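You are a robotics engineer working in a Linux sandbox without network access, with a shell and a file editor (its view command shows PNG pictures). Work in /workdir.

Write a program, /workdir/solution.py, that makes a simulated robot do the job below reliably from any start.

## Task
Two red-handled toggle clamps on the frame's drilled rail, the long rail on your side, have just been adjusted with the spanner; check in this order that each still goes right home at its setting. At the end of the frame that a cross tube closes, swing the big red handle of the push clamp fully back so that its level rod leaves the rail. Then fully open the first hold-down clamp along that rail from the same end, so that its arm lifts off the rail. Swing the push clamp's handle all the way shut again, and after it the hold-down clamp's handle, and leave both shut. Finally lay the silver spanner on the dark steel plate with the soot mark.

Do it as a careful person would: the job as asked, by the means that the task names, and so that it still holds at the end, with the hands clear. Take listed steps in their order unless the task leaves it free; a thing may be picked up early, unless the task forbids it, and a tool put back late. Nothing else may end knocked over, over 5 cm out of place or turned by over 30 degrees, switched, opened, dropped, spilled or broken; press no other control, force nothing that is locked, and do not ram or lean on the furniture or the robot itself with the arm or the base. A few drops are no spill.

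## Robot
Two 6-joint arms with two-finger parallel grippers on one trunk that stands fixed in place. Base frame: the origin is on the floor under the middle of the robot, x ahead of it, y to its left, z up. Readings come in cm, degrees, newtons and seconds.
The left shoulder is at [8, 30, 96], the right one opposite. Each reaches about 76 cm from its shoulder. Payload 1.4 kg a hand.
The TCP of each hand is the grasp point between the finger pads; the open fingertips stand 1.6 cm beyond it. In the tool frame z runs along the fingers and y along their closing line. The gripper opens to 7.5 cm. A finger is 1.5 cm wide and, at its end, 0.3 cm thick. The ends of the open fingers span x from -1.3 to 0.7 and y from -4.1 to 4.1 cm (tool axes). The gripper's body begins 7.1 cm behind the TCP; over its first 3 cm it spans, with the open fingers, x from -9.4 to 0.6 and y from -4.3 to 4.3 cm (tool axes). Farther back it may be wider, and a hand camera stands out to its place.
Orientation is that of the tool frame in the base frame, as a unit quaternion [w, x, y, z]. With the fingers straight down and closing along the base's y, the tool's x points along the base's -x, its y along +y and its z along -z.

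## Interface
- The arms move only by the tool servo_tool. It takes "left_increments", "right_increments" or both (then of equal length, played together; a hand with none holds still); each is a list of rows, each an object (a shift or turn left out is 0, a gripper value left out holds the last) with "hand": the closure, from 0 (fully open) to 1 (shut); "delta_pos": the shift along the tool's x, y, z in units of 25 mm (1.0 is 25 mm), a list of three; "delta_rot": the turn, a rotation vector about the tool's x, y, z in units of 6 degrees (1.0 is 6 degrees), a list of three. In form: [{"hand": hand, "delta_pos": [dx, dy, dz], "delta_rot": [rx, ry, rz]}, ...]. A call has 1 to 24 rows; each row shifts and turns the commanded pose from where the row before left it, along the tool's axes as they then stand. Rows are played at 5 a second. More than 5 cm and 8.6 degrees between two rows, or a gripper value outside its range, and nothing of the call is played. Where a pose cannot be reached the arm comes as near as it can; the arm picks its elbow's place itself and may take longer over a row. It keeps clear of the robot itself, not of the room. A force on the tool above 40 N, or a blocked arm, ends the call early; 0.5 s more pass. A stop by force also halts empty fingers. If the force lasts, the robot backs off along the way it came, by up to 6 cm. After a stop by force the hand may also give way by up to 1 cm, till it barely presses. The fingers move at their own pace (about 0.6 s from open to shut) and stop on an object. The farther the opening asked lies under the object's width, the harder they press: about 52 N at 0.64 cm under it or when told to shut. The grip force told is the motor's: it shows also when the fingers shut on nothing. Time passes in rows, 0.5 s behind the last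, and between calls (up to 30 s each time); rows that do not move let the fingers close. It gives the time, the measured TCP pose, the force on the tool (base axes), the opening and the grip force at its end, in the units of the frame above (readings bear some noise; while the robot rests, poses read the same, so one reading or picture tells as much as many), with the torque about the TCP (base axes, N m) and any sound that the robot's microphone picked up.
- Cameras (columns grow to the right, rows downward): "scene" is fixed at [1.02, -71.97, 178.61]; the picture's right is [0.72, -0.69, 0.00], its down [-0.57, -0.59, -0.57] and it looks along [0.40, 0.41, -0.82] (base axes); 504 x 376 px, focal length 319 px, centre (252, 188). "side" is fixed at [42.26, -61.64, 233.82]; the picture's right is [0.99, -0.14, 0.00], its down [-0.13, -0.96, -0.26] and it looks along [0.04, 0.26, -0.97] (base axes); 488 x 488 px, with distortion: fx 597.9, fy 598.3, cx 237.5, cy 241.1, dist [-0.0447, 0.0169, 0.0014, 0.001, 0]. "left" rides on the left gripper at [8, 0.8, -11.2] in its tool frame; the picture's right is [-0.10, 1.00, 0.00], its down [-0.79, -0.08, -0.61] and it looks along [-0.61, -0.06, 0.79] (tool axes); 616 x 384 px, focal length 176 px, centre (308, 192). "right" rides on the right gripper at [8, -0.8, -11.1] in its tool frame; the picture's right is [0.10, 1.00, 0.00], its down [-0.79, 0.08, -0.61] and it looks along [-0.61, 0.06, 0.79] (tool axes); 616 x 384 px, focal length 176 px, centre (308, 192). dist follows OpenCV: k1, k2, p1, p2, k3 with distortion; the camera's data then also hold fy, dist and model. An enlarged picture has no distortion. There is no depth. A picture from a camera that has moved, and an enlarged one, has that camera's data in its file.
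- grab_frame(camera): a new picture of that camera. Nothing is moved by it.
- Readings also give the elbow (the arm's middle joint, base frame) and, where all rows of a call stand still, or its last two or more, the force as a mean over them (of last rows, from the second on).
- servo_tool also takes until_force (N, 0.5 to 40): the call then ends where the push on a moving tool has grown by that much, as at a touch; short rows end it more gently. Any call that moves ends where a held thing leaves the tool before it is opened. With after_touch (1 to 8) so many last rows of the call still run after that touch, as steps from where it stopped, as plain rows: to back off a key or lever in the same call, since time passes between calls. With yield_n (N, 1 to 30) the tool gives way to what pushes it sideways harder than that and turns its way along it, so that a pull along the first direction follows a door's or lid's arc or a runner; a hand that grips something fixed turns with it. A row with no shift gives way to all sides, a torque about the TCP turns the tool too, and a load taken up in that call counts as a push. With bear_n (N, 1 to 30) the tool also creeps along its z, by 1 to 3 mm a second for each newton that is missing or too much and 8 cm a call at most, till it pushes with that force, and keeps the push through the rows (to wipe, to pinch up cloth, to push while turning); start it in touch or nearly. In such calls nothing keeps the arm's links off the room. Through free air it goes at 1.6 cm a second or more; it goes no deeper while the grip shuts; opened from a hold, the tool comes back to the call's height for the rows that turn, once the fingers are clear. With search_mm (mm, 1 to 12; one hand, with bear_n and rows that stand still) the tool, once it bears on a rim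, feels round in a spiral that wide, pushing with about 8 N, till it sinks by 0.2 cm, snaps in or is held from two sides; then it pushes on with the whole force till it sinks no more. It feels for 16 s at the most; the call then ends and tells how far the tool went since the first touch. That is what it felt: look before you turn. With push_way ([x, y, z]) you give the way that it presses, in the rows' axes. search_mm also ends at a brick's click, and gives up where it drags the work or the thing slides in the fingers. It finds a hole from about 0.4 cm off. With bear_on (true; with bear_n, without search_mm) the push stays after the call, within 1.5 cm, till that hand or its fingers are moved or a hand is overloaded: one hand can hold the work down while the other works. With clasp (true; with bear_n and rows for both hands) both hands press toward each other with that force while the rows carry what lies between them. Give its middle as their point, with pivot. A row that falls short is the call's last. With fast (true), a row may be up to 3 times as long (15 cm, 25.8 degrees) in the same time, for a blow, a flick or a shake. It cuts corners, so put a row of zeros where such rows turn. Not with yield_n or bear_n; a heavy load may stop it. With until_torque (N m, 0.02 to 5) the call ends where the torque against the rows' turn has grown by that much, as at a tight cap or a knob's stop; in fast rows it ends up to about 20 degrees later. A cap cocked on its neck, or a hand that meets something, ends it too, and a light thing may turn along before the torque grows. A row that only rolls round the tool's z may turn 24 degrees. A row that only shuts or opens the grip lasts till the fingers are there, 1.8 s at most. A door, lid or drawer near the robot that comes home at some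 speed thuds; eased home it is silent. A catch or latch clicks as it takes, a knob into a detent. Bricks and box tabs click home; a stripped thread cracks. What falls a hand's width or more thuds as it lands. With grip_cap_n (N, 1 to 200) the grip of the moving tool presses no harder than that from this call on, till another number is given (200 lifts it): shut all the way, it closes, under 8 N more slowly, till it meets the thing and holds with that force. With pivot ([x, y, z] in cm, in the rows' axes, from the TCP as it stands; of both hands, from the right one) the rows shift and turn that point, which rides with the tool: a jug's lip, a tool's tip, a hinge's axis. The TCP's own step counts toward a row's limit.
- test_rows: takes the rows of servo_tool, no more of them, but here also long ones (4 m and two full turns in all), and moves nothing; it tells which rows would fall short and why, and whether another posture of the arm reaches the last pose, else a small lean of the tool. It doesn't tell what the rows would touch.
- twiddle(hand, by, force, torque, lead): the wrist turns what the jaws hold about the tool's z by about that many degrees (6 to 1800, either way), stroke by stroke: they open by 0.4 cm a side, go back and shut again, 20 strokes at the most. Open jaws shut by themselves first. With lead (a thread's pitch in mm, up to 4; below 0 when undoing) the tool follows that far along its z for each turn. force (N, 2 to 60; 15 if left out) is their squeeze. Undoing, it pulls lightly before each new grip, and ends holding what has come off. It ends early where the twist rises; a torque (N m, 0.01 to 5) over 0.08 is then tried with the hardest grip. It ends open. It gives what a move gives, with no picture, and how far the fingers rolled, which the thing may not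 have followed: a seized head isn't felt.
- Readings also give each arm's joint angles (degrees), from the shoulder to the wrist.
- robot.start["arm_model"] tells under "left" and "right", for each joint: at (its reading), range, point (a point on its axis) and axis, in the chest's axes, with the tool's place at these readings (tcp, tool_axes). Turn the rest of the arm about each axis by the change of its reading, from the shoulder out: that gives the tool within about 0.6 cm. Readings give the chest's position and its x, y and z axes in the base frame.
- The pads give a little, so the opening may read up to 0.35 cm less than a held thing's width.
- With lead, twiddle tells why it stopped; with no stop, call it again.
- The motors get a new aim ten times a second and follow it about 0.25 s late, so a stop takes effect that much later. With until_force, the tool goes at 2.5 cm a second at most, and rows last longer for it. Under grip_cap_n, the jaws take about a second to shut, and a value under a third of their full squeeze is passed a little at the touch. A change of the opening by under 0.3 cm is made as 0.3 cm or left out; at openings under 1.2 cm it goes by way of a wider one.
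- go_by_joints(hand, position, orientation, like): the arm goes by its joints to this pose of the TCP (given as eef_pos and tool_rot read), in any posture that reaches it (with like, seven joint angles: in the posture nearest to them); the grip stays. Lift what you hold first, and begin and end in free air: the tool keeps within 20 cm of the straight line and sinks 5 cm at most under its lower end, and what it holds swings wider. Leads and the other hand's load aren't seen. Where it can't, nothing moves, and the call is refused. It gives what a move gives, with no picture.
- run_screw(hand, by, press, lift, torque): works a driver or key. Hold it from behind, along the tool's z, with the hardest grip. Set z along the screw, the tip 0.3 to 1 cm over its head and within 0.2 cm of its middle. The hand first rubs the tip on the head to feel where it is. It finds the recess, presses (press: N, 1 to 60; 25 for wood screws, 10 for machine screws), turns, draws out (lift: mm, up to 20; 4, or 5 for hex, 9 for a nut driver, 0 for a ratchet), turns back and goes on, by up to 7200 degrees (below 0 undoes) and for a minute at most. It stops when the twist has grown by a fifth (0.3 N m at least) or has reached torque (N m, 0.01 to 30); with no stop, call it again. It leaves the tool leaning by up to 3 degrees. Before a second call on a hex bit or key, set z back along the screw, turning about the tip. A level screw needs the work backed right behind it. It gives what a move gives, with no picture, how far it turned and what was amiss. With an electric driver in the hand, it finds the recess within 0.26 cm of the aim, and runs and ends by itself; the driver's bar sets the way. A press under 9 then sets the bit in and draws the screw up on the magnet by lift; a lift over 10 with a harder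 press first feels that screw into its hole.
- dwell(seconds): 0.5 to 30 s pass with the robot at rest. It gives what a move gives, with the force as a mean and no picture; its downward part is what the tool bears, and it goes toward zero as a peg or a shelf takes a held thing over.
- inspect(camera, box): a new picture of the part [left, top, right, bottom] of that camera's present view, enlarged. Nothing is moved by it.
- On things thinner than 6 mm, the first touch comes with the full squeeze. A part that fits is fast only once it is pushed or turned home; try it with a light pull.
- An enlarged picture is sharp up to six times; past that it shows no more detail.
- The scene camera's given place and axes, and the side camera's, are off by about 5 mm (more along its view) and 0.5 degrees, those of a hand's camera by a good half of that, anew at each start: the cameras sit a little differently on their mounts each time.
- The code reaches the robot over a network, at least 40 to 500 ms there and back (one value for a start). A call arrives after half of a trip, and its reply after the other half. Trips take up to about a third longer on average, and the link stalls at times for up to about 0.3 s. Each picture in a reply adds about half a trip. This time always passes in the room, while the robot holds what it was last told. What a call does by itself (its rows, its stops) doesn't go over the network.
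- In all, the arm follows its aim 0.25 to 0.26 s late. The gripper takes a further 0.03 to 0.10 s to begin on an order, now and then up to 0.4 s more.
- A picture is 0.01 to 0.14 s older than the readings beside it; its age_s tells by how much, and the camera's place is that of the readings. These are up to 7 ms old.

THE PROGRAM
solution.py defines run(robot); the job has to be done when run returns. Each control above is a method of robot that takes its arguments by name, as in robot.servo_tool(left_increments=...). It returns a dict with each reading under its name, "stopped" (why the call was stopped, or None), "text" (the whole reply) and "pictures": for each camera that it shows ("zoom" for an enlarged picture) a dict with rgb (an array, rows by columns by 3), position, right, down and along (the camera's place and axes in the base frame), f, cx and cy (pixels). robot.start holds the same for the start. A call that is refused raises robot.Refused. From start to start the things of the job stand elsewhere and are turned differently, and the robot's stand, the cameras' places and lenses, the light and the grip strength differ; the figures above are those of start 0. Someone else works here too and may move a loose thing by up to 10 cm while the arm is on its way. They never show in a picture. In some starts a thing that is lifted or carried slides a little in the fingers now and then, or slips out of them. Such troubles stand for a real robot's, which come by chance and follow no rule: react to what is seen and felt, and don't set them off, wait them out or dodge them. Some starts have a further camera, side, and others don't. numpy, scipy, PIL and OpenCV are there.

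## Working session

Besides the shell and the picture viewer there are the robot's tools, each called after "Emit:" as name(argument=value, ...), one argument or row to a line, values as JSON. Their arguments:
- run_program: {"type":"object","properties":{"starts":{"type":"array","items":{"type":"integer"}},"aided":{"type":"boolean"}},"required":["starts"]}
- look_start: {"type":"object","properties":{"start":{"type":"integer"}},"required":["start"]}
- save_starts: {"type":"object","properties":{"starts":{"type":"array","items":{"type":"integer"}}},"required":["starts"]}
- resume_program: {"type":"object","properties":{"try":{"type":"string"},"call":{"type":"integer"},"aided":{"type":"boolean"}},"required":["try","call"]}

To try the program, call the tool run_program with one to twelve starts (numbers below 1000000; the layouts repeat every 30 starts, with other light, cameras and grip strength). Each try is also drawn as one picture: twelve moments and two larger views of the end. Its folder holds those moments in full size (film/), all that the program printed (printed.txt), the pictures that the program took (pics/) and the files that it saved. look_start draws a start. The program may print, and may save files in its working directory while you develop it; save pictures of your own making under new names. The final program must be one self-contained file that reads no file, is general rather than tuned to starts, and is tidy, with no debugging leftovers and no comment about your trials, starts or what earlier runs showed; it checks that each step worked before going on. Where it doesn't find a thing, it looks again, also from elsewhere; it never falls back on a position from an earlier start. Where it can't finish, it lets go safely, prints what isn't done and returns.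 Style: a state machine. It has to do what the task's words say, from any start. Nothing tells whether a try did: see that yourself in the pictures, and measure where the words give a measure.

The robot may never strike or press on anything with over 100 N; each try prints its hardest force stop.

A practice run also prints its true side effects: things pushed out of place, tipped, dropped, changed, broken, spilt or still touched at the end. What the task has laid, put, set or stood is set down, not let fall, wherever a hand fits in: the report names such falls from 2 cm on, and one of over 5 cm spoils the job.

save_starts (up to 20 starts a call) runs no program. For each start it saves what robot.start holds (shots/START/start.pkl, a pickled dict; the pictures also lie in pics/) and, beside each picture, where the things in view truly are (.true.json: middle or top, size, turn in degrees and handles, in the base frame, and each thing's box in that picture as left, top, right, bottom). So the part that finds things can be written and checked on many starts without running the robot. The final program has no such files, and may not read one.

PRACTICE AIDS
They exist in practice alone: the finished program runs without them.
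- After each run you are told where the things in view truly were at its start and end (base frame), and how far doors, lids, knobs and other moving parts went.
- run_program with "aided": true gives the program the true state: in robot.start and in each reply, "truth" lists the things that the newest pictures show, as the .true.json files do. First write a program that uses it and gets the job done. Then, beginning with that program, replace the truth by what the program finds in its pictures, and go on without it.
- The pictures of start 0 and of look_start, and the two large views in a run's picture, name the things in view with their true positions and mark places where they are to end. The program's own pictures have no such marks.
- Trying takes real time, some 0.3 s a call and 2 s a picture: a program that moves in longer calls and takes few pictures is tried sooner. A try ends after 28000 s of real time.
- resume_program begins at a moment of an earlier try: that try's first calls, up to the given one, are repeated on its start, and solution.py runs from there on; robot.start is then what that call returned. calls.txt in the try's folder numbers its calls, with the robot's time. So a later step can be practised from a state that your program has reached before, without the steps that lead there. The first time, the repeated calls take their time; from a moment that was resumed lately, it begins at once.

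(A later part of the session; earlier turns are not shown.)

```bash
cd /workdir/dev; cat src/32_fit.py src/50_kinematics.py src/52_room.py src/54_arm.py
```

```text
def match_outline(view, outline, normals, leaps, tolerance):
    """Finds a grip's outline where expected or a leap away: offsets along the normals, and their weights."""
    size = np.sqrt(cv2.contourArea(outline.astype(np.float32)))
    found = []
    for leap in np.r_[[[0, 0]], leaps]:
        offsets = red_edges(view, outline + leap, normals, 2 + 0.3 * size)
        weights = np.exp(-(offsets / (0.7 + tolerance * size)) ** 2)
        found.append((np.where(weights > 0, offsets, 0) + normals @ leap, weights))
    return max(found, key=lambda match: match[1].sum())


@dataclass
class Fit:
    """How the jig (shift and turn in the camera's frame) and one handle's angle differ from what was expected."""
    change: np.ndarray
    covariance: np.ndarray
    matches: dict


def fit_grips(views, sight, covariance, angles, target):
    """Lays the grips' outlines on those in one camera's views, the nearest first.

    sight is the jig's expected pose in the camera's frame; the target's handle may turn as well.
    """
    def vertices(clamp, change):
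        return carry(motion(change) @ sight, clamp.vertices(angles[clamp] + change[6] * (clamp is target)))

    change, prior, terms = np.zeros(7), np.linalg.inv(covariance), {}
    spots = {view: view.red_spots() for view in views}
    for sweep, clamp in product(range(5), sorted(angles, key=lambda clamp: norm(vertices(clamp, change)).min())):
        points = np.array([vertices(clamp, change + step) for step in 0.01 * np.eye(8, 7, -1)])
        for view in views:
            terms.pop((clamp, view), None)
            pixels = view.lens(points)
            if (view.holds if clamp is target else view.shows)(pixels[0]).mean() < 0.6 or points[0, :, 2].min() < 3:
                continue
            blend, normals = silhouette(pixels[0])
            outline, flow = blend @ pixels[0], blend @ (pixels[1:] - pixels[0]) / 0.01
            drift = flow.mean(1)
            scatter = drift.T @ np.linalg.solve(prior + sum(term[0] for term in terms.values()), drift) + np.eye(2)
            leaps = spots[view] - outline.mean(0)
            likely = (leaps @ np.linalg.inv(scatter) * leaps).sum(1) < (16 if sweep < 2 else 0)
            offsets, weights = match_outline(view, outline, normals, leaps[likely], 0.15 if sweep < 2 else 0.05)
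            noise = np.hypot(0.5, 0.04 * view.f / points[0, :, 2].mean())
            slopes = (flow * normals).sum(-1)
            weighted = slopes * weights * np.clip(4 * weights.mean() - 1.4, 0, 1) / (8 * noise ** 2)
            terms[clamp, view] = weighted @ slopes.T, weighted @ (offsets + change @ slopes), weights.mean()
        covariance = np.linalg.inv(prior + sum(term[0] for term in terms.values()))
        change = covariance @ sum((term[1] for term in terms.values()), np.zeros(7))
    matches = {clamp: max(terms.get((clamp, view), (0, 0, 0))[2] for view in views) for clamp in angles}
    return Fit(change, covariance, matches)


def read_angle(view, sight, covariance, clamp):
    """A handle's angle, its variance and how well the grip's outline matches there."""
    def match(angle):
        pixels = view.lens(carry(sight, clamp.vertices(angle)))
        blend, normals = silhouette(pixels)
        return match_outline(view, blend @ pixels, normals, np.zeros((0, 2)), 0.15)[1].sum()

    guess = max(np.arange(0, clamp.travel + 2, 2), key=match)
    fit = fit_grips([view], sight, block_diag(covariance, 25), {clamp: guess}, clamp)
    return guess + fit.change[6], fit.covariance[6, 6], fit.matches[clamp]


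class Calibration:
    """Kalman filter for the jig's place, how each camera sits on its mount and the joints' offsets."""

    def __init__(self, jig, cameras, models):
        spreads = {'jig': (4, 4, 8)}
        spreads.update({name: (0.5, 0.5, 1.0, 0.5, 0.5, 0.5) for name in cameras})
        spreads.update({side: (0.3, 0.3, 0.6, 0.3, 0.3, 0.3, 1, 1, 1, 3, 3, 3.5) for side in models})
        ends = np.cumsum([len(spread) for spread in spreads.values()])
        self.slots = {name: slice(end - len(spreads[name]), end) for name, end in zip(spreads, ends)}
        self.state = np.r_[origin(jig)[:2], bearing(jig[:3, X]), np.zeros(ends[-1] - 3)]
        self.covariance = np.diag(np.concatenate(list(spreads.values())) ** 2)
        self.models = models

    def jig(self, step=0):
        x, y, yaw = (self.state + step)[self.slots['jig']]
        return shift(x, y) @ turn(Z, yaw)

    def offsets(self, side):
        return self.state[self.slots[side]][6:]

    def camera(self, view, step=0):
        errors = (self.state + step)[self.slots[view.name]]
        pose = view.given @ motion(errors)
        if view.joints is None:
            return pose
        true, read = self.models[view.name].forward(np.array([view.joints + errors[6:], view.joints]))
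        return true @ np.linalg.inv(read) @ pose

    def expect(self, view):
        """The jig's pose in the view's camera frame, its covariance and how it changes with the state."""
        sight, *moved = [np.linalg.inv(self.camera(view, step)) @ self.jig(step)
                         for step in 0.01 * np.eye(len(self.state) + 1, len(self.state), -1)]
        slopes = np.array([gap(pose @ np.linalg.inv(sight), np.eye(4)) for pose in moved]).T / 0.01
        play = np.repeat((0.02, 0.01) if view.joints is None else (0.1, 0.2), 3)
        return sight, slopes @ self.covariance @ slopes.T + np.diag(play ** 2), slopes

    def observe(self, views, angles, least, target=None):
        """Learns from one camera's views, if their grips match well enough; tells how well each matches."""
        sight, covariance, slopes = self.expect(views[0])
        fit = fit_grips(views, sight, block_diag(covariance, 1 if angles.get(target) else 0.01), angles, target)
        change = fit.change[:6]
        if sum(fit.matches.values()) < least or change @ np.linalg.solve(covariance, change) > 40:
            return dict.fromkeys(angles, 0)
        gain = self.covariance @ slopes.T @ np.linalg.inv(covariance)
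        self.state = self.state + gain @ change
        self.covariance = self.covariance - gain @ (covariance - fit.covariance[:6, :6]) @ gain.T
        return fit.matches


def guess_jig(view):
    """Poses of the jig that put two red spots on the two clamps' grips, those that explain most spots first."""
    grips = np.array([clamp.vertices(0).mean(0) for clamp in CLAMPS])
    spots = view.at_height(view.red_spots(), grips[:, 2].mean())
    spots = spots[norm(spots[:, :2]) < 160]
    slack = 2.5 if view.joints is None else 6
    guesses = []
    for first, second in permutations(spots, 2):
        jig = turn(Z, bearing(second - first) - bearing(grips[1] - grips[0]))
        jig = shift(*((first + second) / 2 - carry(jig, grips[:2]).mean(0))[:2]) @ jig
        misses = norm(carry(jig, grips)[:, None] - spots).min(1)
        if misses[0] < slack and origin(np.linalg.inv(jig))[0] < 0:
            guesses.append((np.minimum(misses, 2.5 * slack).sum(), jig))
    return [jig for _, jig in sorted(guesses, key=lambda guess: guess[0])[:3]]


# ---------------------------------------------------------------------------------------------
# The arms
# ---------------------------------------------------------------------------------------------

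# Balls (x, y, z, radius) that cover each link, in its own frame.
UPPER_ARM = np.array([(0, 0, 13, 4.5), (0, 0, 20, 4.5), (0, 0, 26.4, 5)])
FOREARM = np.array([(-5, 0, 4, 4.5), (-6, 0, 9, 3.7), (-6, 0, 14, 3.5), (-6, 0, 19, 3.5), (-6, 0, 24.5, 4)])
WRIST = np.array([(0, 0, 7.4, 3.7), (-6.5, 0, 7.4, 3.7)])
PALM = np.array([(-4.4, 0, -12.5, 3.3), (3.5, 0, -12.4, 1.3), (8.7, 0, -12.3, 2.2),
                 *[(x, y, -7.5, 2.7) for x in (-8, -2) for y in (-3.6, 0, 3.6)]])
FINGERS = np.array([(x, side * y, z, r) for side in (-1, 1)
                    for x, y, z, r in ((-0.3, 2.3, 0.7, 1.0), (-1.1, 2.6, -1.5, 1.7), (-5, 3, -3.6, 1.7))])
STIFFNESS = np.array([80, 80, 80, 10, 10, 10])  # N m per radian
LEAST_BEND = 8


class Kinematics:
    """Closed-form model of one arm: a yaw joint, three pitch joints, wrist yaw and roll.

    offsets are the true joint angles less their readings.
    """

    def __init__(self, start, side):
        model = start['arm_model'][side]
        at, axes, points, ranges = (np.delete(np.array(model[k], float), 2, 0)
                                    for k in ('at', 'axis', 'point', 'range'))
        chest = np.array(start['chest position'])
        points, tcp = points + chest, np.array(model['tcp']) + chest
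        mirror = np.sign(axes[0][2])
        sign, zero = np.array([mirror, 1, 1, 1, mirror, mirror]), np.array([0, 0, 0, 0, 90, 0])
        frames = self.frames((at - zero) * sign)
        self.base = points[0]
        self.links = [frames[i].T @ (points[i + 1] - points[i]) * [i < 3, 0, 1] for i in range(4)]
        self.links.append(frames[5].T @ (tcp - points[3] - frames[3] @ self.links[3]))
        self.ranges = np.sort((ranges.T - zero) * sign, axis=0) + [[1], [-1]]
        self.ranges[0, 2] = LEAST_BEND - np.degrees(np.arctan2(self.links[2][0], self.links[2][2]))
        self.offsets = np.zeros(6)

    def limited(self, q):
        return np.clip(q, *self.ranges + self.offsets)

    @staticmethod
    def frames(q):
        out, frame = [], np.eye(3)
        for i, axis in enumerate((Z, Y, Y, Y, X, Z)):
            frame = frame @ about(axis, q[..., i])
            out.append(frame)
        return out

    def chain(self, q):
        """Places of the shoulder, elbow, wrist pitch joint, wrist centre and TCP, and the links' axes."""
        frames, places, place = self.frames(q), [], self.base
        for frame, link in zip(frames[:4] + frames[5:], self.links):
            place = place + frame @ link
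            places.append(place)
        return places, frames

    def forward(self, q):
        places, frames = self.chain(q)
        return pose_of(places[-1], frames[-1])

    def inverse(self, pose):
        """Elbow-up joint angles of poses, and how many degrees they stay inside the joints' ranges."""
        shoulder, upper, fore, wrist, hand = self.links
        centre = origin(pose) - pose[..., :3, :3] @ hand - self.base
        yaw = bearing(centre)
        local = about(Z, -yaw) @ pose[..., :3, :3]
        pitch = np.arctan2(local[..., 0, 2], local[..., 2, 2])
        side = -np.arcsin(np.clip(local[..., 1, 2], -1, 1))
        roll = np.arctan2(local[..., 1, 0], local[..., 1, 1])
        out = norm(centre[..., :2]) - shoulder[0] - wrist[2] * np.sin(pitch)
        up = centre[..., 2] - shoulder[2] - wrist[2] * np.cos(pitch)
        a, b, span = norm(upper), norm(fore), np.hypot(out, up)
        bend = np.arccos(np.clip((span ** 2 - a * a - b * b) / (2 * a * b), -1, 1))
        lean = np.arctan2(out, up) - np.arctan2(b * np.sin(bend), a + b * np.cos(bend))
        first = lean - np.arctan2(upper[0], upper[2])
        second = lean + bend - np.arctan2(fore[0], fore[2]) - first
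        q = wrap(np.degrees(np.stack([np.radians(yaw), first, second, pitch - first - second, side, roll], -1)))
        room = np.minimum(q - self.offsets - self.ranges[0], self.ranges[1] + self.offsets - q).min(-1)
        return q, room - 10 * np.maximum(span - a - b, 0)

    def pushing(self, pose, force):
        """The pose to command so that the soft joints exert that force (N) while the tool is at pose."""
        q = self.inverse(pose)[0]
        places, frames = self.chain(q)
        axes = np.array([frame[:, axis] for frame, axis in zip(frames, (Z, Y, Y, Y, X, Z))])
        levers = (places[4] - [self.base, *places[:4], places[3]]) / 100
        return self.forward(self.limited(q + np.degrees(np.cross(axes, levers) @ force / STIFFNESS)))

    def balls(self, q):
        """The balls of the upper arm, forearm, wrist, palm and fingers, in that order."""
        places, frames = self.chain(q)
        parts = (UPPER_ARM, 0, 1), (FOREARM, 1, 2), (WRIST, 2, 3), (PALM, 4, 5), (FINGERS, 4, 5)
        centres = np.concatenate([carry(pose_of(places[i], frames[k]), part[:, :3]) for part, i, k in parts], -2)
        radii = np.concatenate([part[:, 3:] for part, _, _ in parts])
        return np.concatenate([centres, np.broadcast_to(radii, centres.shape[:-1] + (1,))], -1)


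class Room:
    """What one arm has to keep clear of. Till the jig is found, that is everything as low as the jig."""

    def __init__(self, model, jig, balls):
        self.model, self.jig, self.balls = model, jig, balls

    def distance(self, points):
        """From the jig and from what stands on the bench."""
        if self.jig is None:
            return points[..., 2] - JIG_BOXES[:, 1, 2].max()
        return box_distance(carry(np.linalg.inv(self.jig), points), JIG_BOXES)

    def clearance(self, q, touching=False):
        """The arm's least distance from anything; touching lets the fingers meet the bench and the handles."""
        balls = self.model.balls(q)
        inner, outer = balls[..., :len(UPPER_ARM) + 3, :], balls[..., len(UPPER_ARM) + 2:, :]
        points, hand = outer[..., :3], slice(-len(PALM) - len(FINGERS), None)
        free = np.minimum(points[..., 2] - BENCH, ball_distance(points, self.balls))
        if touching:
            free[..., -len(FINGERS):] = np.inf
        free[..., hand] = np.minimum(free[..., hand], ball_distance(points[..., hand, :], inner))
        free = np.minimum(free, np.minimum(self.distance(points), box_distance(points, ROBOT_BOXES)))
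        wrist = balls[..., len(UPPER_ARM) + len(FOREARM), :3] - self.model.base
        from_yaw_axis = (wrist * about(Z, q[..., 0])[..., X]).sum(-1)
        return np.minimum((free - outer[..., 3]).min(-1), from_yaw_axis - 4)

    def strain(self, poses, touching=False):
        """0 for poses with joint range and clearance to spare, 1 or more for those that can't be taken."""
        q, room = self.model.inverse(poses)
        strain = np.clip(1 - room / 16, 0, 9) ** 2
        near = room > -5
        strain[near] += np.clip(1 - self.clearance(q[near], touching) / 3, 0, 9) ** 2
        return strain

    def route(self, start, goal):
        """Joint angles along the clearest short way: straight, or with the arm raised or drawn in on the way."""
        lifts = np.array([(0, -shoulder, elbow, 0, 0, 0) for shoulder, elbow in
                          ((0, 0), (10, 0), (25, 0), (45, 0), (30, 30), (60, 50), (0, -20), (10, -45))])
        ends = self.clearance(np.array([start, goal]))
        wanted = np.interp(np.arange(40), [0, 4, 35, 39], np.minimum([ends[0], 5, 5, ends[1]], 5))
        best = None
        for first, last in product(start + lifts, goal + lifts):
            corners = self.model.limited(np.array([start, first, last, goal]))
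            run = np.r_[0, np.cumsum(np.abs(np.diff(corners, axis=0)).max(1) + 1e-6)]
            way = np.stack([np.interp(np.linspace(0, run[-1], 40), run, joint) for joint in corners.T], -1)
            lack = np.maximum(wanted - self.clearance(way), 0).max()
            if best is None or lack + run[-1] / 200 < best[0]:
                best = lack + run[-1] / 200, corners, way
        _, corners, way = best
        if self.clearance(way).min() < min(0.5, ends.min() - 0.5):
            raise Setback('no free way for the arm')
        return np.concatenate([np.linspace(a, b, int(np.abs(b - a).max() / 4) + 2)[1:]
                               for a, b in zip(corners, corners[1:])])


class Arm:
    """Moves one arm. Poses are true ones, but for commanded, which is in terms of the readings."""

    def __init__(self, robot, side):
        self.robot, self.side = robot, side
        self.model = Kinematics(robot.start, side)
        self.commanded = self.read(robot.start)
        self.first_view = View(side, robot.start['pictures'][side], self.joints)
        self.camera = np.linalg.inv(self.commanded) @ self.first_view.given

    def read(self, reply):
        quaternion = np.roll(reply[f'{self.side}_tool_rot'], -1)
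        pose = pose_of(reply[f'{self.side}_eef_pos'], Rotation.from_quat(quaternion).as_matrix())
        self.joints, self.opening = self.model.inverse(pose)[0], reply[f'{self.side}_grip_width']
        return pose

    @property
    def q(self):
        return self.joints + self.model.offsets

    @property
    def pose(self):
        return self.model.forward(self.q)

    @property
    def aim(self):
        return self.model.forward(self.model.inverse(self.commanded)[0] + self.model.offsets)

    def servo(self, rows, **options):
        reply = self.robot.servo_tool(**{f'{self.side}_increments': rows}, **options)
        pose = self.read(reply)
        if reply['stopped']:
            self.commanded = pose
        return not reply['stopped']

    def play(self, poses, pace=4.5):
        """Commands the poses one after another, at most pace cm a row; tells whether all rows ran."""
        rows, trail = [], [self.commanded]
        for q in self.model.limited(self.model.inverse(np.array(poses))[0]):
            step = gap(self.model.forward(q - self.model.offsets), trail[-1])
            count = int(max(norm(step[:3]) / pace, norm(step[3:]) / min(4 * pace, 8))) + 1
            for _ in range(count):
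                inward = trail[-1][:3, :3].T / count
                rows.append({'delta_pos': (inward @ step[:3] / 2.5).tolist(),
                             'delta_rot': (inward @ step[3:] / 6).tolist()})
                trail.append(nudged(trail[-1], step / count))
        for first in range(0, len(rows), 24):
            if not self.servo(rows[first:first + 24]):
                return False
            self.commanded = trail[min(first + 24, len(rows))]
        return True

    def move(self, poses, pace=4.5):
        if not self.play(poses, pace):
            raise Setback(f'the {self.side} arm was stopped on its way')

    def settle(self, pose, within=0.2):
        """Goes straight to a pose nearby, and makes up for what friction and sag leave undone."""
        for attempt in range(5):
            miss = gap(pose, self.pose)
            aim = nudged(self.aim, miss * (0.8 if attempt else 1))
            if norm(miss[:3]) < within and norm(miss[3:]) < 10 * within or norm(origin(aim - pose)) > 2:
                return
            self.move([aim], pace=1.2)

    def touch_down(self, pose):
        """Lowers the tool onto the surface expected at the pose, till the arm no longer follows."""
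        self.settle(shift(z=1.5) @ pose, within=0.3)
        heights = [self.pose[2, 3]]
        while len(heights) < 14 and heights[-1] > pose[2, 3] - 1.2:
            self.move([shift(z=-0.35) @ self.aim])
            heights.append(self.pose[2, 3])
            if len(heights) > 4 and heights[-3] - heights[-1] < 0.2:
                return

    def set_fingers(self, opening, force=200):
        self.servo([{'hand': 1 - opening / 7.5}, {}, {}], grip_cap_n=force)

    def relax(self):
        """Takes the load off whatever the hand holds or presses on."""
        self.play([self.pose], pace=2)
```

```bash
cd /workdir/dev; cat src/60_strokes.py src/65_transfer.py src/70_cell.py
```

```text
# ---------------------------------------------------------------------------------------------
# Working a clamp
# ---------------------------------------------------------------------------------------------

STAND_OFF = 6.0


@dataclass
class Stroke:
    """One way to hold a clamp's grip while it goes from start to end.

    With roll 0 the fingers pinch the grip's sides and may pivot on them, from the first pitch to the last.
    With roll 90 they clasp its top and underside and turn with it.
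    """
    clamp: Clamp
    start: float
    end: float
    at: float
    heading: float
    roll: float
    pitches: tuple = None

    def tool(self, angle):
        """The tool's pose in the jig's frame."""
        grip = self.clamp.grip(angle) @ shift(self.at)
        if self.roll:
            return grip @ turn(Z, self.heading) @ turn(Y, -90) @ turn(Z, self.roll)
        first, last = self.pitches
        pitch = first + (last - first) * np.clip((angle - self.start) / (self.end - self.start), 0, 1)
        return pose_of(origin(grip), about(Z, self.heading) @ about(Y, 90 + pitch))

    def width(self):
        return max(section[2 if self.roll else 1] for section in self.clamp.sections)


def possible_strokes(clamp, start, end, stiff):
    """Strokes with how awkward each is. Only a deep, straight clasp gets a handle over its dead centre."""
    if stiff:
        return [(Stroke(clamp, start, end, 1.4, heading, roll), abs(heading) / 60)
                for heading, roll in product((-20, -10, 0, 10, 20), (-90, 90))]
    pitches = range(0, 61, 10)
    pinches = [(Stroke(clamp, start, end, clamp.pinch_at, heading, 0, (first, last)),
                abs(heading) / 25 + (abs(first - 35) + abs(last - 35) + abs(first - last)) / 300)
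               for heading, first, last in product((-10, 0, 10), pitches, pitches)
               if abs(first - last) <= abs(end - start) / 2]
    clasps = [(Stroke(clamp, start, end, clamp.pinch_at, heading, roll), 0.5)
              for heading, roll in product(range(-120, 121, 10), (-90, 90))]
    return pinches + clasps


def lever_over(arm, stroke, jig, force):
    """Turns the clasped grip through the clamp's stiff part while the hand pushes the same way."""
    sense = np.sign(stroke.end - stroke.start)
    offset = gap(arm.pose, jig @ stroke.tool(stroke.start))
    for share in (0.25, 0.5, 0.75, 1):
        angle = stroke.start + share * (stroke.end - stroke.start)
        pose = nudged(jig @ stroke.tool(angle), offset)
        way = origin(jig @ stroke.tool(angle + sense)) - origin(jig @ stroke.tool(angle))
        aim = arm.model.pushing(pose, min(1.5 * share, 1) * force * way / norm(way))
        if not arm.play([aim] * 3, pace=2) or arm.opening < stroke.width() / 2:
            return


def swing(arm, stroke, jig, most):
    """Leads the held grip along its arc, pushing harder where it lags, till it stands at its stop."""
    sense = np.sign(stroke.end - stroke.start)
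    offset = gap(arm.pose, jig @ stroke.tool(stroke.start))
    hinge = origin(jig @ pose_of(stroke.clamp.hinge)) + offset[:3]
    axis = jig[:3, Y] * stroke.clamp.sense * sense
    angle, force, step, stalls = stroke.start, 1.0, 8, 0
    for _ in range(45):
        spoke = np.cross(axis, np.cross(origin(arm.pose) - hinge, axis))
        way = np.cross(axis, spoke) / norm(spoke)
        lead = np.clip(angle + sense * step, -step, stroke.clamp.travel + step)
        pose = nudged(jig @ stroke.tool(lead), offset)
        if not arm.play([arm.model.pushing(pose, force * way)] * 2, pace=2):
            most -= 1
        now = origin(arm.pose) - hinge
        gain = np.degrees(np.arctan2(now @ way, now @ spoke / norm(spoke)))
        angle += sense * gain
        stalls = stalls + 1 if force >= most and gain < 1.5 else 0
        if stalls == 2 or sense * (angle - stroke.end) > 20 or arm.opening < stroke.width() / 2:
            return
        force = np.clip(force + 2 * (1 - gain / step), 0, most)


# ---------------------------------------------------------------------------------------------
# Moving the spanner
# ---------------------------------------------------------------------------------------------

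CARRY_HEIGHT = 3.0
HOVER_HEIGHT = 6.0
SPANNER_SPINE = np.linspace((-9.2, 0, 0.5), (9.2, 0, 0.5), 7)


@dataclass
class Transfer:
    """A grip on the spanner (the tool's pose in its frame) and the spanner's poses on its way."""
    grip: np.ndarray
    way: np.ndarray
    cost: float


def spanner_grips():
    """Grips across the shank and how awkward each is. Leaning the hand and gripping off the middle add reach."""
    leans, offsets = (-25, -12, 0, 12, 22, 30, 36, 42), (-5, -3, 0, 2, 4, 5.5)
    end, lean, behind = np.array(list(product((0, 180), leans, offsets))).T
    grips = turn(Z, end) @ shift(-behind) @ turn(Y, 180 - lean) @ shift(-0.2, 0, -1.6)
    return grips, (lean / 70) ** 2 + (behind / 8) ** 2


def crowding(room, poses):
    """Like Room.strain, for the spanner itself."""
    points = carry(poses, SPANNER_SPINE)
    free = np.minimum(room.distance(points), box_distance(points, ROBOT_BOXES)).min(-1)
    return np.clip(1 - (free - 1) / 3, 0, 2) ** 2


def carrying_way(room, grip, start, end):
    """The cost and poses of a low way that stays over the bench and clear of what lies on it.

    A spanner that reaches under the robot's chest is drawn out before it is lifted.
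    """
    to_jig = np.linalg.inv(room.jig)
    first, last = (np.r_[origin(pose), bearing(pose[:3, X])] for pose in to_jig @ [start, end])
    twist, high = wrap(last[3] - first[3]), BENCH + CARRY_HEIGHT
    covered = box_distance(carry(start, SPANNER_SPINE), ROBOT_BOXES).min() < 3
    ways, costs = [], []
    for turned, share, ahead, inward, drawn in product((twist, twist - np.copysign(360, twist)), (0, 0.5, 1),
                                                       (0.2, 0.5, 0.8), (5, 9, 13), (0, 5)):
        via = np.array([first[0] + ahead * (last[0] - first[0]), BENCH_EDGE - inward, high, first[3] + share * turned])
        out = first[:2] + drawn * (via - first)[:2] / norm((via - first)[:2])
        lifted = (*out, first[2] + 0.3, first[3]) if covered else (*first[:2], high, first[3])
        corners = [(*out, high, first[3]), via, (*last[:2], high, first[3] + turned)]
        x, y, z, yaw = np.concatenate([[lifted], *np.linspace(corners[:2], corners[1:], 10, axis=1)]).T
        ways.append(room.jig @ shift(x, y, z) @ turn(Z, yaw))
        costs.append(np.hypot(np.diff(x), np.diff(y)).sum() / 150 + drawn / 15 + abs(inward - 9) / 100)
    ways = np.array(ways)
    crowded = crowding(room, ways[:, 1:])
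    costs = costs + room.strain(ways @ grip, touching=True).max(1) + crowded.max(1) + crowded.mean(1)
    return costs.min(), np.r_[[start], ways[costs.argmin()], [end]]


def plan_transfer(room, spanner, targets, drawbacks):
    """The best way to bring the spanner to one of the target poses with a single grip, if there is one."""
    def strain(poses, height):
        return np.maximum(room.strain(poses, touching=True), room.strain(shift(z=height) @ poses, touching=True))

    grips, awkward = spanner_grips()
    picking = strain(spanner @ grips, HOVER_HEIGHT)
    twists = np.abs(wrap(bearing(targets[:, :3, X]) - bearing(spanner[:3, X])))
    options = []
    for grip, cost in zip(grips[picking < 1], (picking + awkward)[picking < 1]):
        placing = strain(targets @ grip, CARRY_HEIGHT)
        costs = np.where(placing < 1, cost + placing + drawbacks + crowding(room, targets) + twists / 900, np.inf)
        options.append((costs.min(), grip, targets[costs.argmin()]))
    plans = []
    for cost, grip, target in sorted(options, key=lambda option: option[0])[:10]:
        detour, way = carrying_way(room, grip, spanner, target)
        if np.isfinite(cost) and room.strain(way @ grip, touching=True).max() < 1:
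            plans.append(Transfer(grip, way, cost + detour / 2))
    return min(plans, key=lambda plan: plan.cost, default=None)


def onto_plate(room, spanner, plate):
    """A transfer to the plate's middle, lengthwise if it can be; a far plate may be met a little short."""
    short, yaw = np.array(list(product((0, 1, 2), range(0, 360, 10)))).T
    back = (room.model.base - origin(plate)) * [1, 1, 0]
    targets = pose_of(short[:, None] * back / norm(back)) @ plate @ turn(Z, yaw)
    return plan_transfer(room, spanner, targets, (short / 2.5) ** 2 + 0.2 * np.sin(np.radians(yaw)) ** 2)


def onto_open_bench(room, spanner, plate):
    """A transfer to where the hand has room for another grip, with the spanner pointing away from the arm."""
    along, inward, yaw = np.array(list(product(range(-36, 9, 3), (7, 10, 13), range(0, 360, 20)))).T
    targets = room.jig @ shift(along, BENCH_EDGE - inward, BENCH) @ turn(Z, yaw)
    reach = origin(targets) - room.model.base
    drawbacks = (((norm(reach[:, :2]) - 48) / 12) ** 2 + 2 * (norm(origin(targets - plate)) < 19)
                 + 2 * np.sin(np.radians(bearing(targets[:, :3, X]) - bearing(reach))) ** 2)
    return plan_transfer(room, spanner, targets[drawbacks < 3], drawbacks[drawbacks < 3])


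# ---------------------------------------------------------------------------------------------
# The robot in its work cell
# ---------------------------------------------------------------------------------------------

REST_POSTURES = np.array([(yaw, *shape, 0, 0) for yaw in range(-90, 91, 15)
                          for shape in ((-35, 110, 45), (-60, 150, 5))], float)
LOOKING_POSTURES = np.random.default_rng(0).uniform((-80, -55, 30, -75, -75, -108), (80, 85, 160, 80, 75, 108),
                                                    (40000, 6))


class Cell:
    """The robot together with what it knows of the jig."""

    def __init__(self, robot):
        self.robot = robot
        self.arms = [Arm(robot, 'right'), Arm(robot, 'left')]
        self.cameras = {name: View(name, picture) for name, picture in robot.start['pictures'].items()
                        if name not in ('right', 'left')}
        self.calibration = None
        self.calibrated = set()
        self.angles = dict.fromkeys(CLAMPS, 0.0)
        self.shut_sights = {}

    @property
    def jig(self):
        return self.calibration and self.calibration.jig()

    # Getting about

    def room(self, arm, angles=None):
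        balls = [other.model.balls(other.q) for other in self.arms if other is not arm]
        if self.calibration:
            handles = np.concatenate([clamp.balls((angles or self.angles)[clamp]) for clamp in CLAMPS[:4]])
            balls.append(np.c_[carry(self.jig, handles[:, :3]), handles[:, 3]])
        return Room(arm.model, self.jig, np.concatenate(balls))

    def travel(self, arm, pose):
        way = self.room(arm).route(arm.q, arm.model.inverse(pose)[0])
        arm.move(arm.model.forward(np.r_[way, way[-1:]]))

    def rest(self, arm, points, always=False):
        """Folds the arm up where it hides the points least, unless it is out of the cameras' way as it is."""
        def openness(q):
            lines = [np.linspace(points, origin(camera.pose), 50).reshape(-1, 3) for camera in self.cameras.values()]
            gaps = [np.clip(ball_distance(line, arm.model.balls(q)).min(-1), -5, 5) for line in lines]
            return sum(gap * (1 if name == 'scene' else 0.2) for name, gap in zip(self.cameras, gaps))

        if always or openness(arm.q) < 3:
            poses = arm.model.forward(REST_POSTURES)
            costs = 20 * self.room(arm).strain(poses) - openness(REST_POSTURES) + norm(REST_POSTURES - arm.q) / 100
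            self.travel(arm, poses[costs.argmin()])

    def viewpoints(self, arm, points):
        """For each of LOOKING_POSTURES, the hand camera's place and which of the points it shows."""
        cameras, view = arm.model.forward(LOOKING_POSTURES) @ arm.camera, arm.first_view
        seen = carry(np.linalg.inv(cameras), points)
        inside = view.holds(view.lens(seen * [1.25, 1.25, 1])) & view.shows(view.lens(seen) + [0, 0.08 * view.f])
        return origin(cameras), inside & (seen[..., 2] > 8)

    def take_viewpoint(self, arm, merits):
        postures = LOOKING_POSTURES[np.argsort(-merits)[:500]]
        postures = postures[self.room(arm).clearance(postures) > 5]
        if not len(postures):
            raise Setback(f'the {arm.side} hand has no place to look from')
        self.travel(arm, arm.model.forward(postures[0]))

    def peer(self, arm, points, earlier=()):
        """Brings the hand's camera close over the points, away from where it stood at earlier looks."""
        eyes, shown = self.viewpoints(arm, points)
        lines = eyes - points.mean(0)
        merits = (5 * shown.mean(1) + 3 * lines[:, 2] / norm(lines) - np.abs(norm(lines) - 26) / 20
                  - norm(LOOKING_POSTURES - arm.q) / 400 - sum(norm(eyes - eye) < 12 for eye in earlier))
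        self.take_viewpoint(arm, merits)
        return self.whole_view(arm.side)

    # Taking pictures

    def view_of(self, name, picture):
        view = View(name, picture, next((arm.joints for arm in self.arms if arm.side == name), None))
        if self.calibration:
            view.pose = self.calibration.camera(view)
        return view

    def whole_view(self, name):
        """A new picture; a fixed camera's is taken as an enlargement, which has no distortion."""
        if name not in self.cameras:
            return self.view_of(name, self.robot.grab_frame(camera=name)['pictures'][name])
        box = [0, 0, *self.cameras[name].size.tolist()]
        return self.view_of(name, self.robot.inspect(camera=name, box=box)['pictures']['zoom'])

    def enlarge(self, view, points):
        """A sharp view of the part of a camera's view that holds the points; none if it holds none."""
        pixels = view.project(points)
        if not view.holds(pixels).any():
            return []
        low, high = np.maximum(pixels.min(0) - 15, 0), np.minimum(pixels.max(0) + 15, view.size)
        reply = self.robot.inspect(camera=view.name, box=[int(n) for n in (*low, *high)])
        return [self.view_of(view.name, reply['pictures']['zoom'])]

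    def grip_points(self, clamp, angles=None):
        """Points of the clamp's grip at these angles, or all along its travel."""
        angles = np.linspace(0, clamp.travel, 5) if angles is None else np.atleast_1d(angles)
        return carry(self.jig, clamp.vertices(angles)[:, [0, 3, 24, 27, 36]].reshape(-1, 3))

    # Learning where things are

    def observe(self, views, least, target=None):
        matches = self.calibration.observe(views, self.angles, least, target)
        for arm in self.arms:
            arm.model.offsets = self.calibration.offsets(arm.side)
        return matches

    def find_jig(self, views):
        """Starts the calibration from the guess at the jig that matches most grips in the views."""
        best = 1.4
        for jig in [jig for view in views for jig in guess_jig(view)]:
            calibration = Calibration(jig, self.cameras, {arm.side: arm.model for arm in self.arms})
            score = sum(sum(calibration.observe([view], self.angles, 1.4).values()) for view in views)
            if score > best:
                best, self.calibration = score, calibration
        return self.calibration is not None

    def calibrate(self, arm):
        """Looks at the grips from postures that differ much, to learn the arm's offsets."""
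        if arm in self.calibrated:
            return
        grips = np.array([self.grip_points(clamp, angle).mean(0) for clamp, angle in self.angles.items()])
        eyes, shown = self.viewpoints(arm, grips)
        ranges = np.where(shown, norm(grips - eyes[:, None]), np.inf)
        fitting = ((ranges < 65).sum(1) >= 4) & (ranges.min(1) < 28) & (eyes[:, 2] > grips[:, 2].max() + 6)
        novelty, good = 1 / (1 + norm(LOOKING_POSTURES - arm.q)) + shown.sum(1), 0
        arm.set_fingers(2)
        for look in range(14):
            self.take_viewpoint(arm, fitting * novelty)
            view = self.whole_view(arm.side)
            good += any(self.observe([view], 2).values())
            if good == 8:
                break
            apart = norm((LOOKING_POSTURES - arm.q) * [2, 1, 1, 1, 1, 0.7])
            novelty = np.minimum(novelty, apart) if look else apart
        if good < 4:
            raise Setback(f"the {arm.side} hand's camera does not show the clamps where they should be")
        self.calibrated.add(arm)

    def note_shut_clamps(self):
        """Notes how each fixed camera sees the shut handles; later angles are measured from that."""
        for arm in self.arms:
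            self.rest(arm, np.r_[self.grip_points(PUSH, 0), self.grip_points(HOLD, 0)])
        for camera, clamp in product(self.cameras.values(), (PUSH, HOLD)):
            for view in self.enlarge(camera, self.grip_points(clamp)):
                self.observe([view], 0.6, clamp)
                sight, covariance, _ = self.calibration.expect(view)
                covariance = block_diag(covariance, 0) + np.diag([0.1, 0.1, 0, 0, 0, 0, 0.01])
                fit = fit_grips([view], sight, covariance, {clamp: 0}, None)
                if fit.matches[clamp] > 0.5:
                    self.shut_sights[view.name, clamp] = motion(fit.change) @ sight

    def measure(self, clamp, expected):
        """Looks how far the handle is open."""
        for arm in self.arms:
            self.rest(arm, self.grip_points(clamp, expected))
        steady = np.diag(np.repeat((0.03, 0.005), 3) ** 2)
        readings = [read_angle(view, self.shut_sights[name, clamp], steady, clamp)
                    for name, camera in self.cameras.items() if (name, clamp) in self.shut_sights
                    for view in self.enlarge(camera, self.grip_points(clamp))]
        readings = np.array([reading for reading in readings if reading[2] > 0.45])
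        if not len(readings):
            raise Setback(f"the {clamp.name}'s handle is not in sight")
        self.angles[clamp] = float(np.clip(np.average(readings[:, 0], weights=1 / readings[:, 1]), 0, clamp.travel))
        return self.angles[clamp]

    def plan_stroke(self, clamp, start, end, stiff):
        strokes, awkward = zip(*possible_strokes(clamp, start, end, stiff))
        angles = np.linspace(start, max(end, 0), 6)
        tools = self.jig @ np.array([stroke.tool(angles) for stroke in strokes])
        costs = []
        for arm in self.arms:
            rooms = [self.room(arm, {**self.angles, clamp: angle}) for angle in angles]
            strains = [room.strain(tools[:, i], touching=True) for i, room in enumerate(rooms)]
            strains += [rooms[i].strain(tools[:, i] @ shift(z=-STAND_OFF), touching=True) for i in (0, -1)]
            costs.append(np.max(strains, 0) + np.mean(strains, 0) + awkward + 0.1 * (arm not in self.calibrated))
        side, choice = np.unravel_index(np.argmin(costs), np.shape(costs))
        if costs[side][choice] > 2.5:
            raise Setback(f"neither hand reaches the {clamp.name}'s handle")
        return self.arms[side], strokes[choice]

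    def take_hold(self, arm, stroke, squeeze):
        """Brings the open fingers round the grip, checked by the hand's camera, and shuts them."""
        tool, clamp = stroke.tool(stroke.start), stroke.clamp
        arm.set_fingers(stroke.width() + 2.6)
        self.travel(arm, self.jig @ tool @ shift(z=-STAND_OFF))
        view = self.whole_view(arm.side)
        self.observe([view] + self.enlarge(view, self.grip_points(clamp, stroke.start)), 0.6, clamp)
        arm.settle(self.jig @ tool @ shift(z=-STAND_OFF + 1), within=0.4)
        arm.settle(self.jig @ tool)
        self.enlarge(self.whole_view(arm.side), self.grip_points(clamp, stroke.start))  # DEV
        arm.set_fingers(0, squeeze)
        return abs(arm.opening - stroke.width()) < 0.6

    def work(self, clamp, goal, effort):
        """Moves the handle toward the goal with one hold on it, lets go and looks where it stands."""
        start, brink = self.angles[clamp], clamp.stiff
        stiff = brink > 0 and start < (brink - 2 if goal else brink + 9)
        end = goal if not stiff else brink + 11 + 2 * effort if goal else -10 - 2 * effort
        arm, stroke = self.plan_stroke(clamp, start, end, stiff)
        self.calibrate(arm)
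        if self.take_hold(arm, stroke, 200 if stiff else 32 + 6 * effort):
            if stiff:
                lever_over(arm, stroke, self.jig, 7 + 2 * effort)
            else:
                swing(arm, stroke, self.jig, 8 + effort)
        arm.relax()
        arm.set_fingers(stroke.width() + 2.6)
        arm.move([arm.pose @ shift(z=-STAND_OFF)], pace=1.5)
        return self.measure(clamp, max(end, 0))
```

```bash
cd /workdir/dev; cat m3.py harness.py build.sh base.py common.py pp.py ed.py
```

```text
def run(robot):
    cell=Cell(robot)
    for arm in cell.arms:
        arm.move([shift(z=max(0,99-arm.pose[2,3]))@arm.pose])
    for arm in cell.arms:
        cell.rest(arm,np.array([[60,-20,90.]]),True)
    cell.find_jig([cell.whole_view(n) for n in cell.cameras]); print(cell.calibration.state[:3])
    arm=cell.arms[0]
    cell.calibrate(arm)
    cell.note_shut_clamps()
    for clamp,goal in ((PUSH,115),(HOLD,62),(PUSH,0),(HOLD,0)):
        for k in range(4):
            if abs(cell.work(clamp,goal,max(0,k-1))-goal)<3: break
    def P(n,z): t=robot.T[n]; return shift(*t['centre'][:2],z)@turn(Z,t['yaw'])
    def around(p,r): return origin(p)+r*np.array([(1,1,0),(1,-1,0),(-1,1,0),(-1,-1,0),(0,0,0)])
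    def show(tag): t=robot.T['spanner']; print(f'[{robot.n}]',tag,origin(arm.pose@shift(.2,0,1.6)),'lead',origin(arm.aim-arm.pose),'w',arm.opening,t['centre'],t['yaw'],t.get('tilt'))
    cell.rest(arm,carry(cell.jig,np.array([(-30,-22,76),(-10,-22,76),(8,-22,76)])))
    for c in cell.cameras.values():
        for u in (-28,-4): cell.enlarge(c,around(cell.jig@shift(u,-22,76),22))
    cell.enlarge(cell.peer(arm,around(P('wide test plate',76),9)),around(P('wide test plate',76),13))
    for k in range(3):
        cell.enlarge(cell.peer(arm,around(P('spanner',76),10)),around(P('spanner',76),13))
        sp,pl=P('spanner',76),P('wide test plate',76.4); room=cell.room(arm)
        if norm(origin(sp-pl))<3: break
        t=onto_plate(room,sp,pl)
        if t is None or t.cost>1.5 and k==0: t=onto_open_bench(room,sp,pl)
        print('lean',np.degrees(np.arccos(-t.grip[2,2])).round(),origin(t.grip@shift(.2,0,1.6)),'to',origin(t.way[-1]),bearing(t.way[-1][:3,0]))
        W=t.way@t.grip
        arm.set_fingers(4.5); cell.travel(arm,shift(z=HOVER_HEIGHT)@W[0]); cell.whole_view('right'); show('hover')
        n=len(robot.log); arm.touch_down(W[0]); print([e['read']['right_eef_pos'][2] for e in robot.log[n:]]); show('down')
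        arm.set_fingers(0); show('grip')
        if arm.opening>0.6:
            arm.settle(W[1],.5); cell.whole_view('right'); show('lift')
            bias=gap(arm.aim,W[1])*[0,0,1,0,0,0]
            n=len(robot.log); ok=arm.play(nudged(W[2:-1],bias*0),pace=1.5); show('carried')
            if ok:
                arm.settle(W[-2],.4); cell.whole_view('right')
                n=len(robot.log); arm.touch_down(W[-1]); print([e['read']['right_eef_pos'][2] for e in robot.log[n:]]); show('set')
        arm.set_fingers(4.5); show('open')
        arm.move([shift(z=1.5)@arm.pose,shift(z=3)@arm.pose@shift(z=-4)],pace=1.2)
    cell.rest(arm,around(pl,5),True)
    for c in cell.cameras.values(): cell.enlarge(c,around(pl,16))
    show('end')
# ---- dev harness ----
import pickle, time as _t, traceback
np.set_printoptions(precision=2,suppress=True,linewidth=200)
class Spy:
    def __init__(s,robot):
        s._r=robot; s.start=robot.start; s.Refused=robot.Refused; s.T={}; s.n=0; s.log=[]; s.t=0; s.note(robot.start)
    def note(s,r):
        for x in r.get('truth') or []: s.T[x['name']]=x
        s.t=r.get('time_s',s.t)
        if 'right_eef_pos' in r: s.last={k:v for k,v in r.items() if k.startswith(('left','right'))}
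    def __getattr__(s,k):
        f=getattr(s._r,k)
        def g(**kw):
            r=f(**kw); s.n+=1; s.note(r)
            o=[l[:90] for l in r['text'].split('\n') if 'out of reach' in l or 'sound' in l or 'would' in l]
            if r['stopped'] or o: print(f'  [{s.n}]',r['stopped'],o)
            s.log.append(dict(n=s.n,k=k,kw={a:b for a,b in kw.items() if 'incr' not in a},T={a:s.T.get(a) for a in ('near push clamp','drilled rail near clamp','spanner','wide test plate')},read=s.last,t=s.t,text=r['text'] if r['stopped'] or o else ''))
            return r
        return g
    def ang(s,c): return s.T.get('near push clamp' if c is PUSH else 'drilled rail near clamp',{}).get('now')
SPY=None
def after(owner,name,fn):
    old=getattr(owner,name) if owner else globals()[name]
    def new(*a,**k):
        r=old(*a,**k); fn(r,*a,**k); return r
    if owner: setattr(owner,name,new)
    else: globals()[name]=new
def _ob(r,cell,views,least,target=None):
    if target or VERBOSE: print(f'  [{SPY.n}] obs',views[0].name,' '.join(f'{m:.1f}'.replace('0.','.') for m in r.values()),cell.calibration.state[:3])
after(Cell,'observe',_ob); VERBOSE=False; SHOWN=set()
def _cal(r,cell,arm):
    if arm not in SHOWN: SHOWN.add(arm); print(f'[{SPY.n}] t{SPY.t:.0f} cal',arm.side,cell.calibration.state[:3],cell.calibration.state[cell.calibration.slots[arm.side]].round(1))
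after(Cell,'calibrate',_cal)
after(Cell,'plan_stroke',lambda r,*a:print(f'[{SPY.n}] t{SPY.t:.0f}',r[0].side,r[1].clamp.name,round(r[1].start,1),r[1].end,'h',r[1].heading,'roll',r[1].roll,r[1].pitches))
after(Cell,'take_hold',lambda r,c,arm,s,q:print(f'  [{SPY.n}] hold',r,arm.opening,SPY.last[arm.side+'_grasp_force'],'true',SPY.ang(s.clamp)))
after(None,'read_angle',lambda r,v,j,k,c:print(f'  [{SPY.n}] angle {v.name} {r[0]:.1f}+-{r[1]**.5:.1f} m {r[2]:.2f} true',SPY.ang(c)))
def traced(name):
    old=globals()[name]
    def new(arm,s,*a):
        n=len(SPY.log); r=old(arm,s,*a); k='near push clamp' if s.clamp is PUSH else 'drilled rail near clamp'
        print(' ',name,' '.join(f"{(e['T'][k] or {}).get('now',0):.0f}/{e['read'][arm.side+'_grip_width']:.1f}" for e in SPY.log[n:])); return r
    globals()[name]=new
traced('swing'); traced('lever_over')
_run=run
def run(robot):
    global SPY
    SPY=Spy(robot)
    if NO_SIDE: robot.start['pictures'].pop('side',None)
    t=_t.process_time()
    try: _run(SPY)
    except Exception: traceback.print_exc(file=__import__('sys').stdout)
    print('END calls',SPY.n,'time',SPY.t,'cpu',round(_t.process_time()-t))
    pickle.dump(SPY.log,open('log.pkl','wb')); print(' '*2500)
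#!/bin/bash
# build.sh [final|dev|noside] [main file]
cd /workdir/dev
main=${2:-src/90_job.py}
if [ "$1" = final ]; then cat src/[0-8]*.py $main > ../solution.py
else (cat src/[0-8]*.py $main; echo; [ "$1" = noside ] && echo NO_SIDE=True || echo NO_SIDE=False; cat harness.py) > ../solution.py; fi
python3 -c "import sys; sys.path.insert(0,'/workdir'); sys.dont_write_bytecode=True; import solution" && wc -l ../solution.py
from common import *
import time,sys
for f in sorted(glob.glob('/workdir/dev/src/[1-8]*.py')): exec(compile(open(f).read(),f,'exec'))
np.set_printoptions(precision=2,suppress=True,linewidth=200)
def true_jig(T):
    P=np.array(T['near push clamp']['pivot']); a=-np.array(T['near push clamp']['axis']); u=np.cross(a,[0,0,1])
    return shift(P[0],P[1])@turn(Z,bearing(u))
def pose_from(st,side):
    return pose_of(st[side+'_eef_pos'],Rotation.from_quat(np.roll(st[side+'_tool_rot'],-1)).as_matrix())
def run_views(run,s):
    L=runlog(run); K={k:Kinematics(load(s%30),k) for k in ('right','left')}; out=[]
    for e in L.values():
        if 'pic' in e:
            n=e['kw']['camera']; v=View(n,pic(e['pic']),K[n].inverse(pose_from(e['read'],n))[0] if n in K else None)
            v.e=e; v.angles=dict.fromkeys(CLAMPS,0.); 
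            for c,k in ((PUSH,'near push clamp'),(HOLD,'drilled rail near clamp')): v.angles[c]=(e['T'].get(k) or {}).get('now',0)
            out.append(v)
    return out,K
import pickle, json, glob, numpy as np, cv2
def load(s):
    return pickle.load(open(f'/workdir/shots/{s}/start.pkl','rb'))
def truth(s):
    t={}
    for f in glob.glob(f'/workdir/shots/{s}/pics/*.true.json'):
        for th in json.load(open(f))['things']:
            t[th['name']]=th
    return t
def save(name,rgb):
    cv2.imwrite(f'/workdir/v/{name}.png',np.ascontiguousarray(rgb[...,::-1]) if rgb.ndim==3 else rgb)
def tile(ims,cols):
    h=max(i.shape[0] for i in ims); w=max(i.shape[1] for i in ims)
    rows=(len(ims)+cols-1)//cols
    o=np.zeros((rows*h,cols*w,3),np.uint8)
    for k,i in enumerate(ims):
        if i.ndim==2: i=np.dstack([i]*3)
        o[k//cols*h:k//cols*h+i.shape[0],k%cols*w:k%cols*w+i.shape[1]]=i
    return o
def label(im,t):
    im=np.ascontiguousarray(im).copy(); cv2.putText(im,str(t),(4,16),0,0.55,(255,255,0),2); return im
def project(c,p):
    d=np.asarray(p,float)-c['position']; z=d@np.array(c['along']); x=d@np.array(c['right'])/z; y=d@np.array(c['down'])/z
    if 'dist' in c:
        k1,k2,p1,p2,k3=c['dist']; r=x*x+y*y; g=1+k1*r+k2*r*r+k3*r**3
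        x,y=x*g+2*p1*x*y+p2*(r+2*x*x),y*g+p1*(r+2*y*y)+2*p2*x*y
    return np.stack([c['cx']+c['f']*x,c['cy']+c.get('fy',c['f'])*y],-1)
def pic(path):
    c={k:(np.array(v) if isinstance(v,list) else v) for k,v in json.load(open(path[:-4]+'.json')).items()}; c['rgb']=cv2.imread(path)[...,::-1].copy(); return c
def rect(c,o,a,b,ra,rb,s,grid=None):
    A,B=np.meshgrid(np.arange(ra[0],ra[1],1/s),np.arange(rb[1],rb[0],-1/s))
    uv=project(c,np.array(o)+A[...,None]*np.array(a)+B[...,None]*np.array(b)).astype(np.float32)-0.5
    im=cv2.remap(c['rgb'],uv[...,0],uv[...,1],cv2.INTER_CUBIC)
    if grid:
        ov=im.copy()
        for x in np.arange(np.ceil(ra[0]/grid)*grid,ra[1],grid):
            X=int((x-ra[0])*s); cv2.line(ov,(X,0),(X,im.shape[0]),(0,255,255),1); cv2.putText(im,f'{x:g}',(X+1,10),0,0.35,(255,255,0)); cv2.putText(ov,f'{x:g}',(X+1,10),0,0.35,(255,255,0))
        for y in np.arange(np.ceil(rb[0]/grid)*grid,rb[1],grid):
            Y=int((rb[1]-y)*s); cv2.line(ov,(0,Y),(im.shape[1],Y),(0,255,255),1); cv2.putText(im,f'{y:g}',(0,Y-1),0,0.35,(255,255,0)); cv2.putText(ov,f'{y:g}',(0,Y-1),0,0.35,(255,255,0))
        im=cv2.addWeighted(im,0.75,ov,0.25,0)
    return im
def runlog(run):
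    d=sorted(glob.glob(f'/workdir/runs/{run}'))[-1]; L=pickle.load(open(d+'/log.pkl','rb'))
    fs=sorted([f for f in glob.glob(d+'/pics/*.png') if '/000_' not in f],key=lambda f:int(f.split('/')[-1].split('_')[0]))
    for e,f in zip([e for e in L if e['k'] in ('grab_frame','inspect')],fs): e['pic']=f
    return {e['n']:e for e in L}
from common import *
import sys
L=runlog(sys.argv[1]); cols=int(sys.argv[2]); sc=float(sys.argv[3])
save('p',tile([label(cv2.resize(cv2.imread(L[int(n)]['pic'])[...,::-1],None,fx=sc,fy=sc,interpolation=cv2.INTER_AREA),n) for n in sys.argv[4:]],cols))
def sub(f,*pairs):
    f='/workdir/dev/'+f; s=open(f).read()
    for a,b in zip(pairs[::2],pairs[1::2]):
        assert s.count(a)==1,(f,s.count(a),a); s=s.replace(a,b)
    open(f,'w').write(s)
def between(f,a,b,new):
    f='/workdir/dev/'+f; s=open(f).read(); i=s.index(a); j=s.index(b,i+1) if b else len(s)
    open(f,'w').write(s[:i]+new+s[j:])
```

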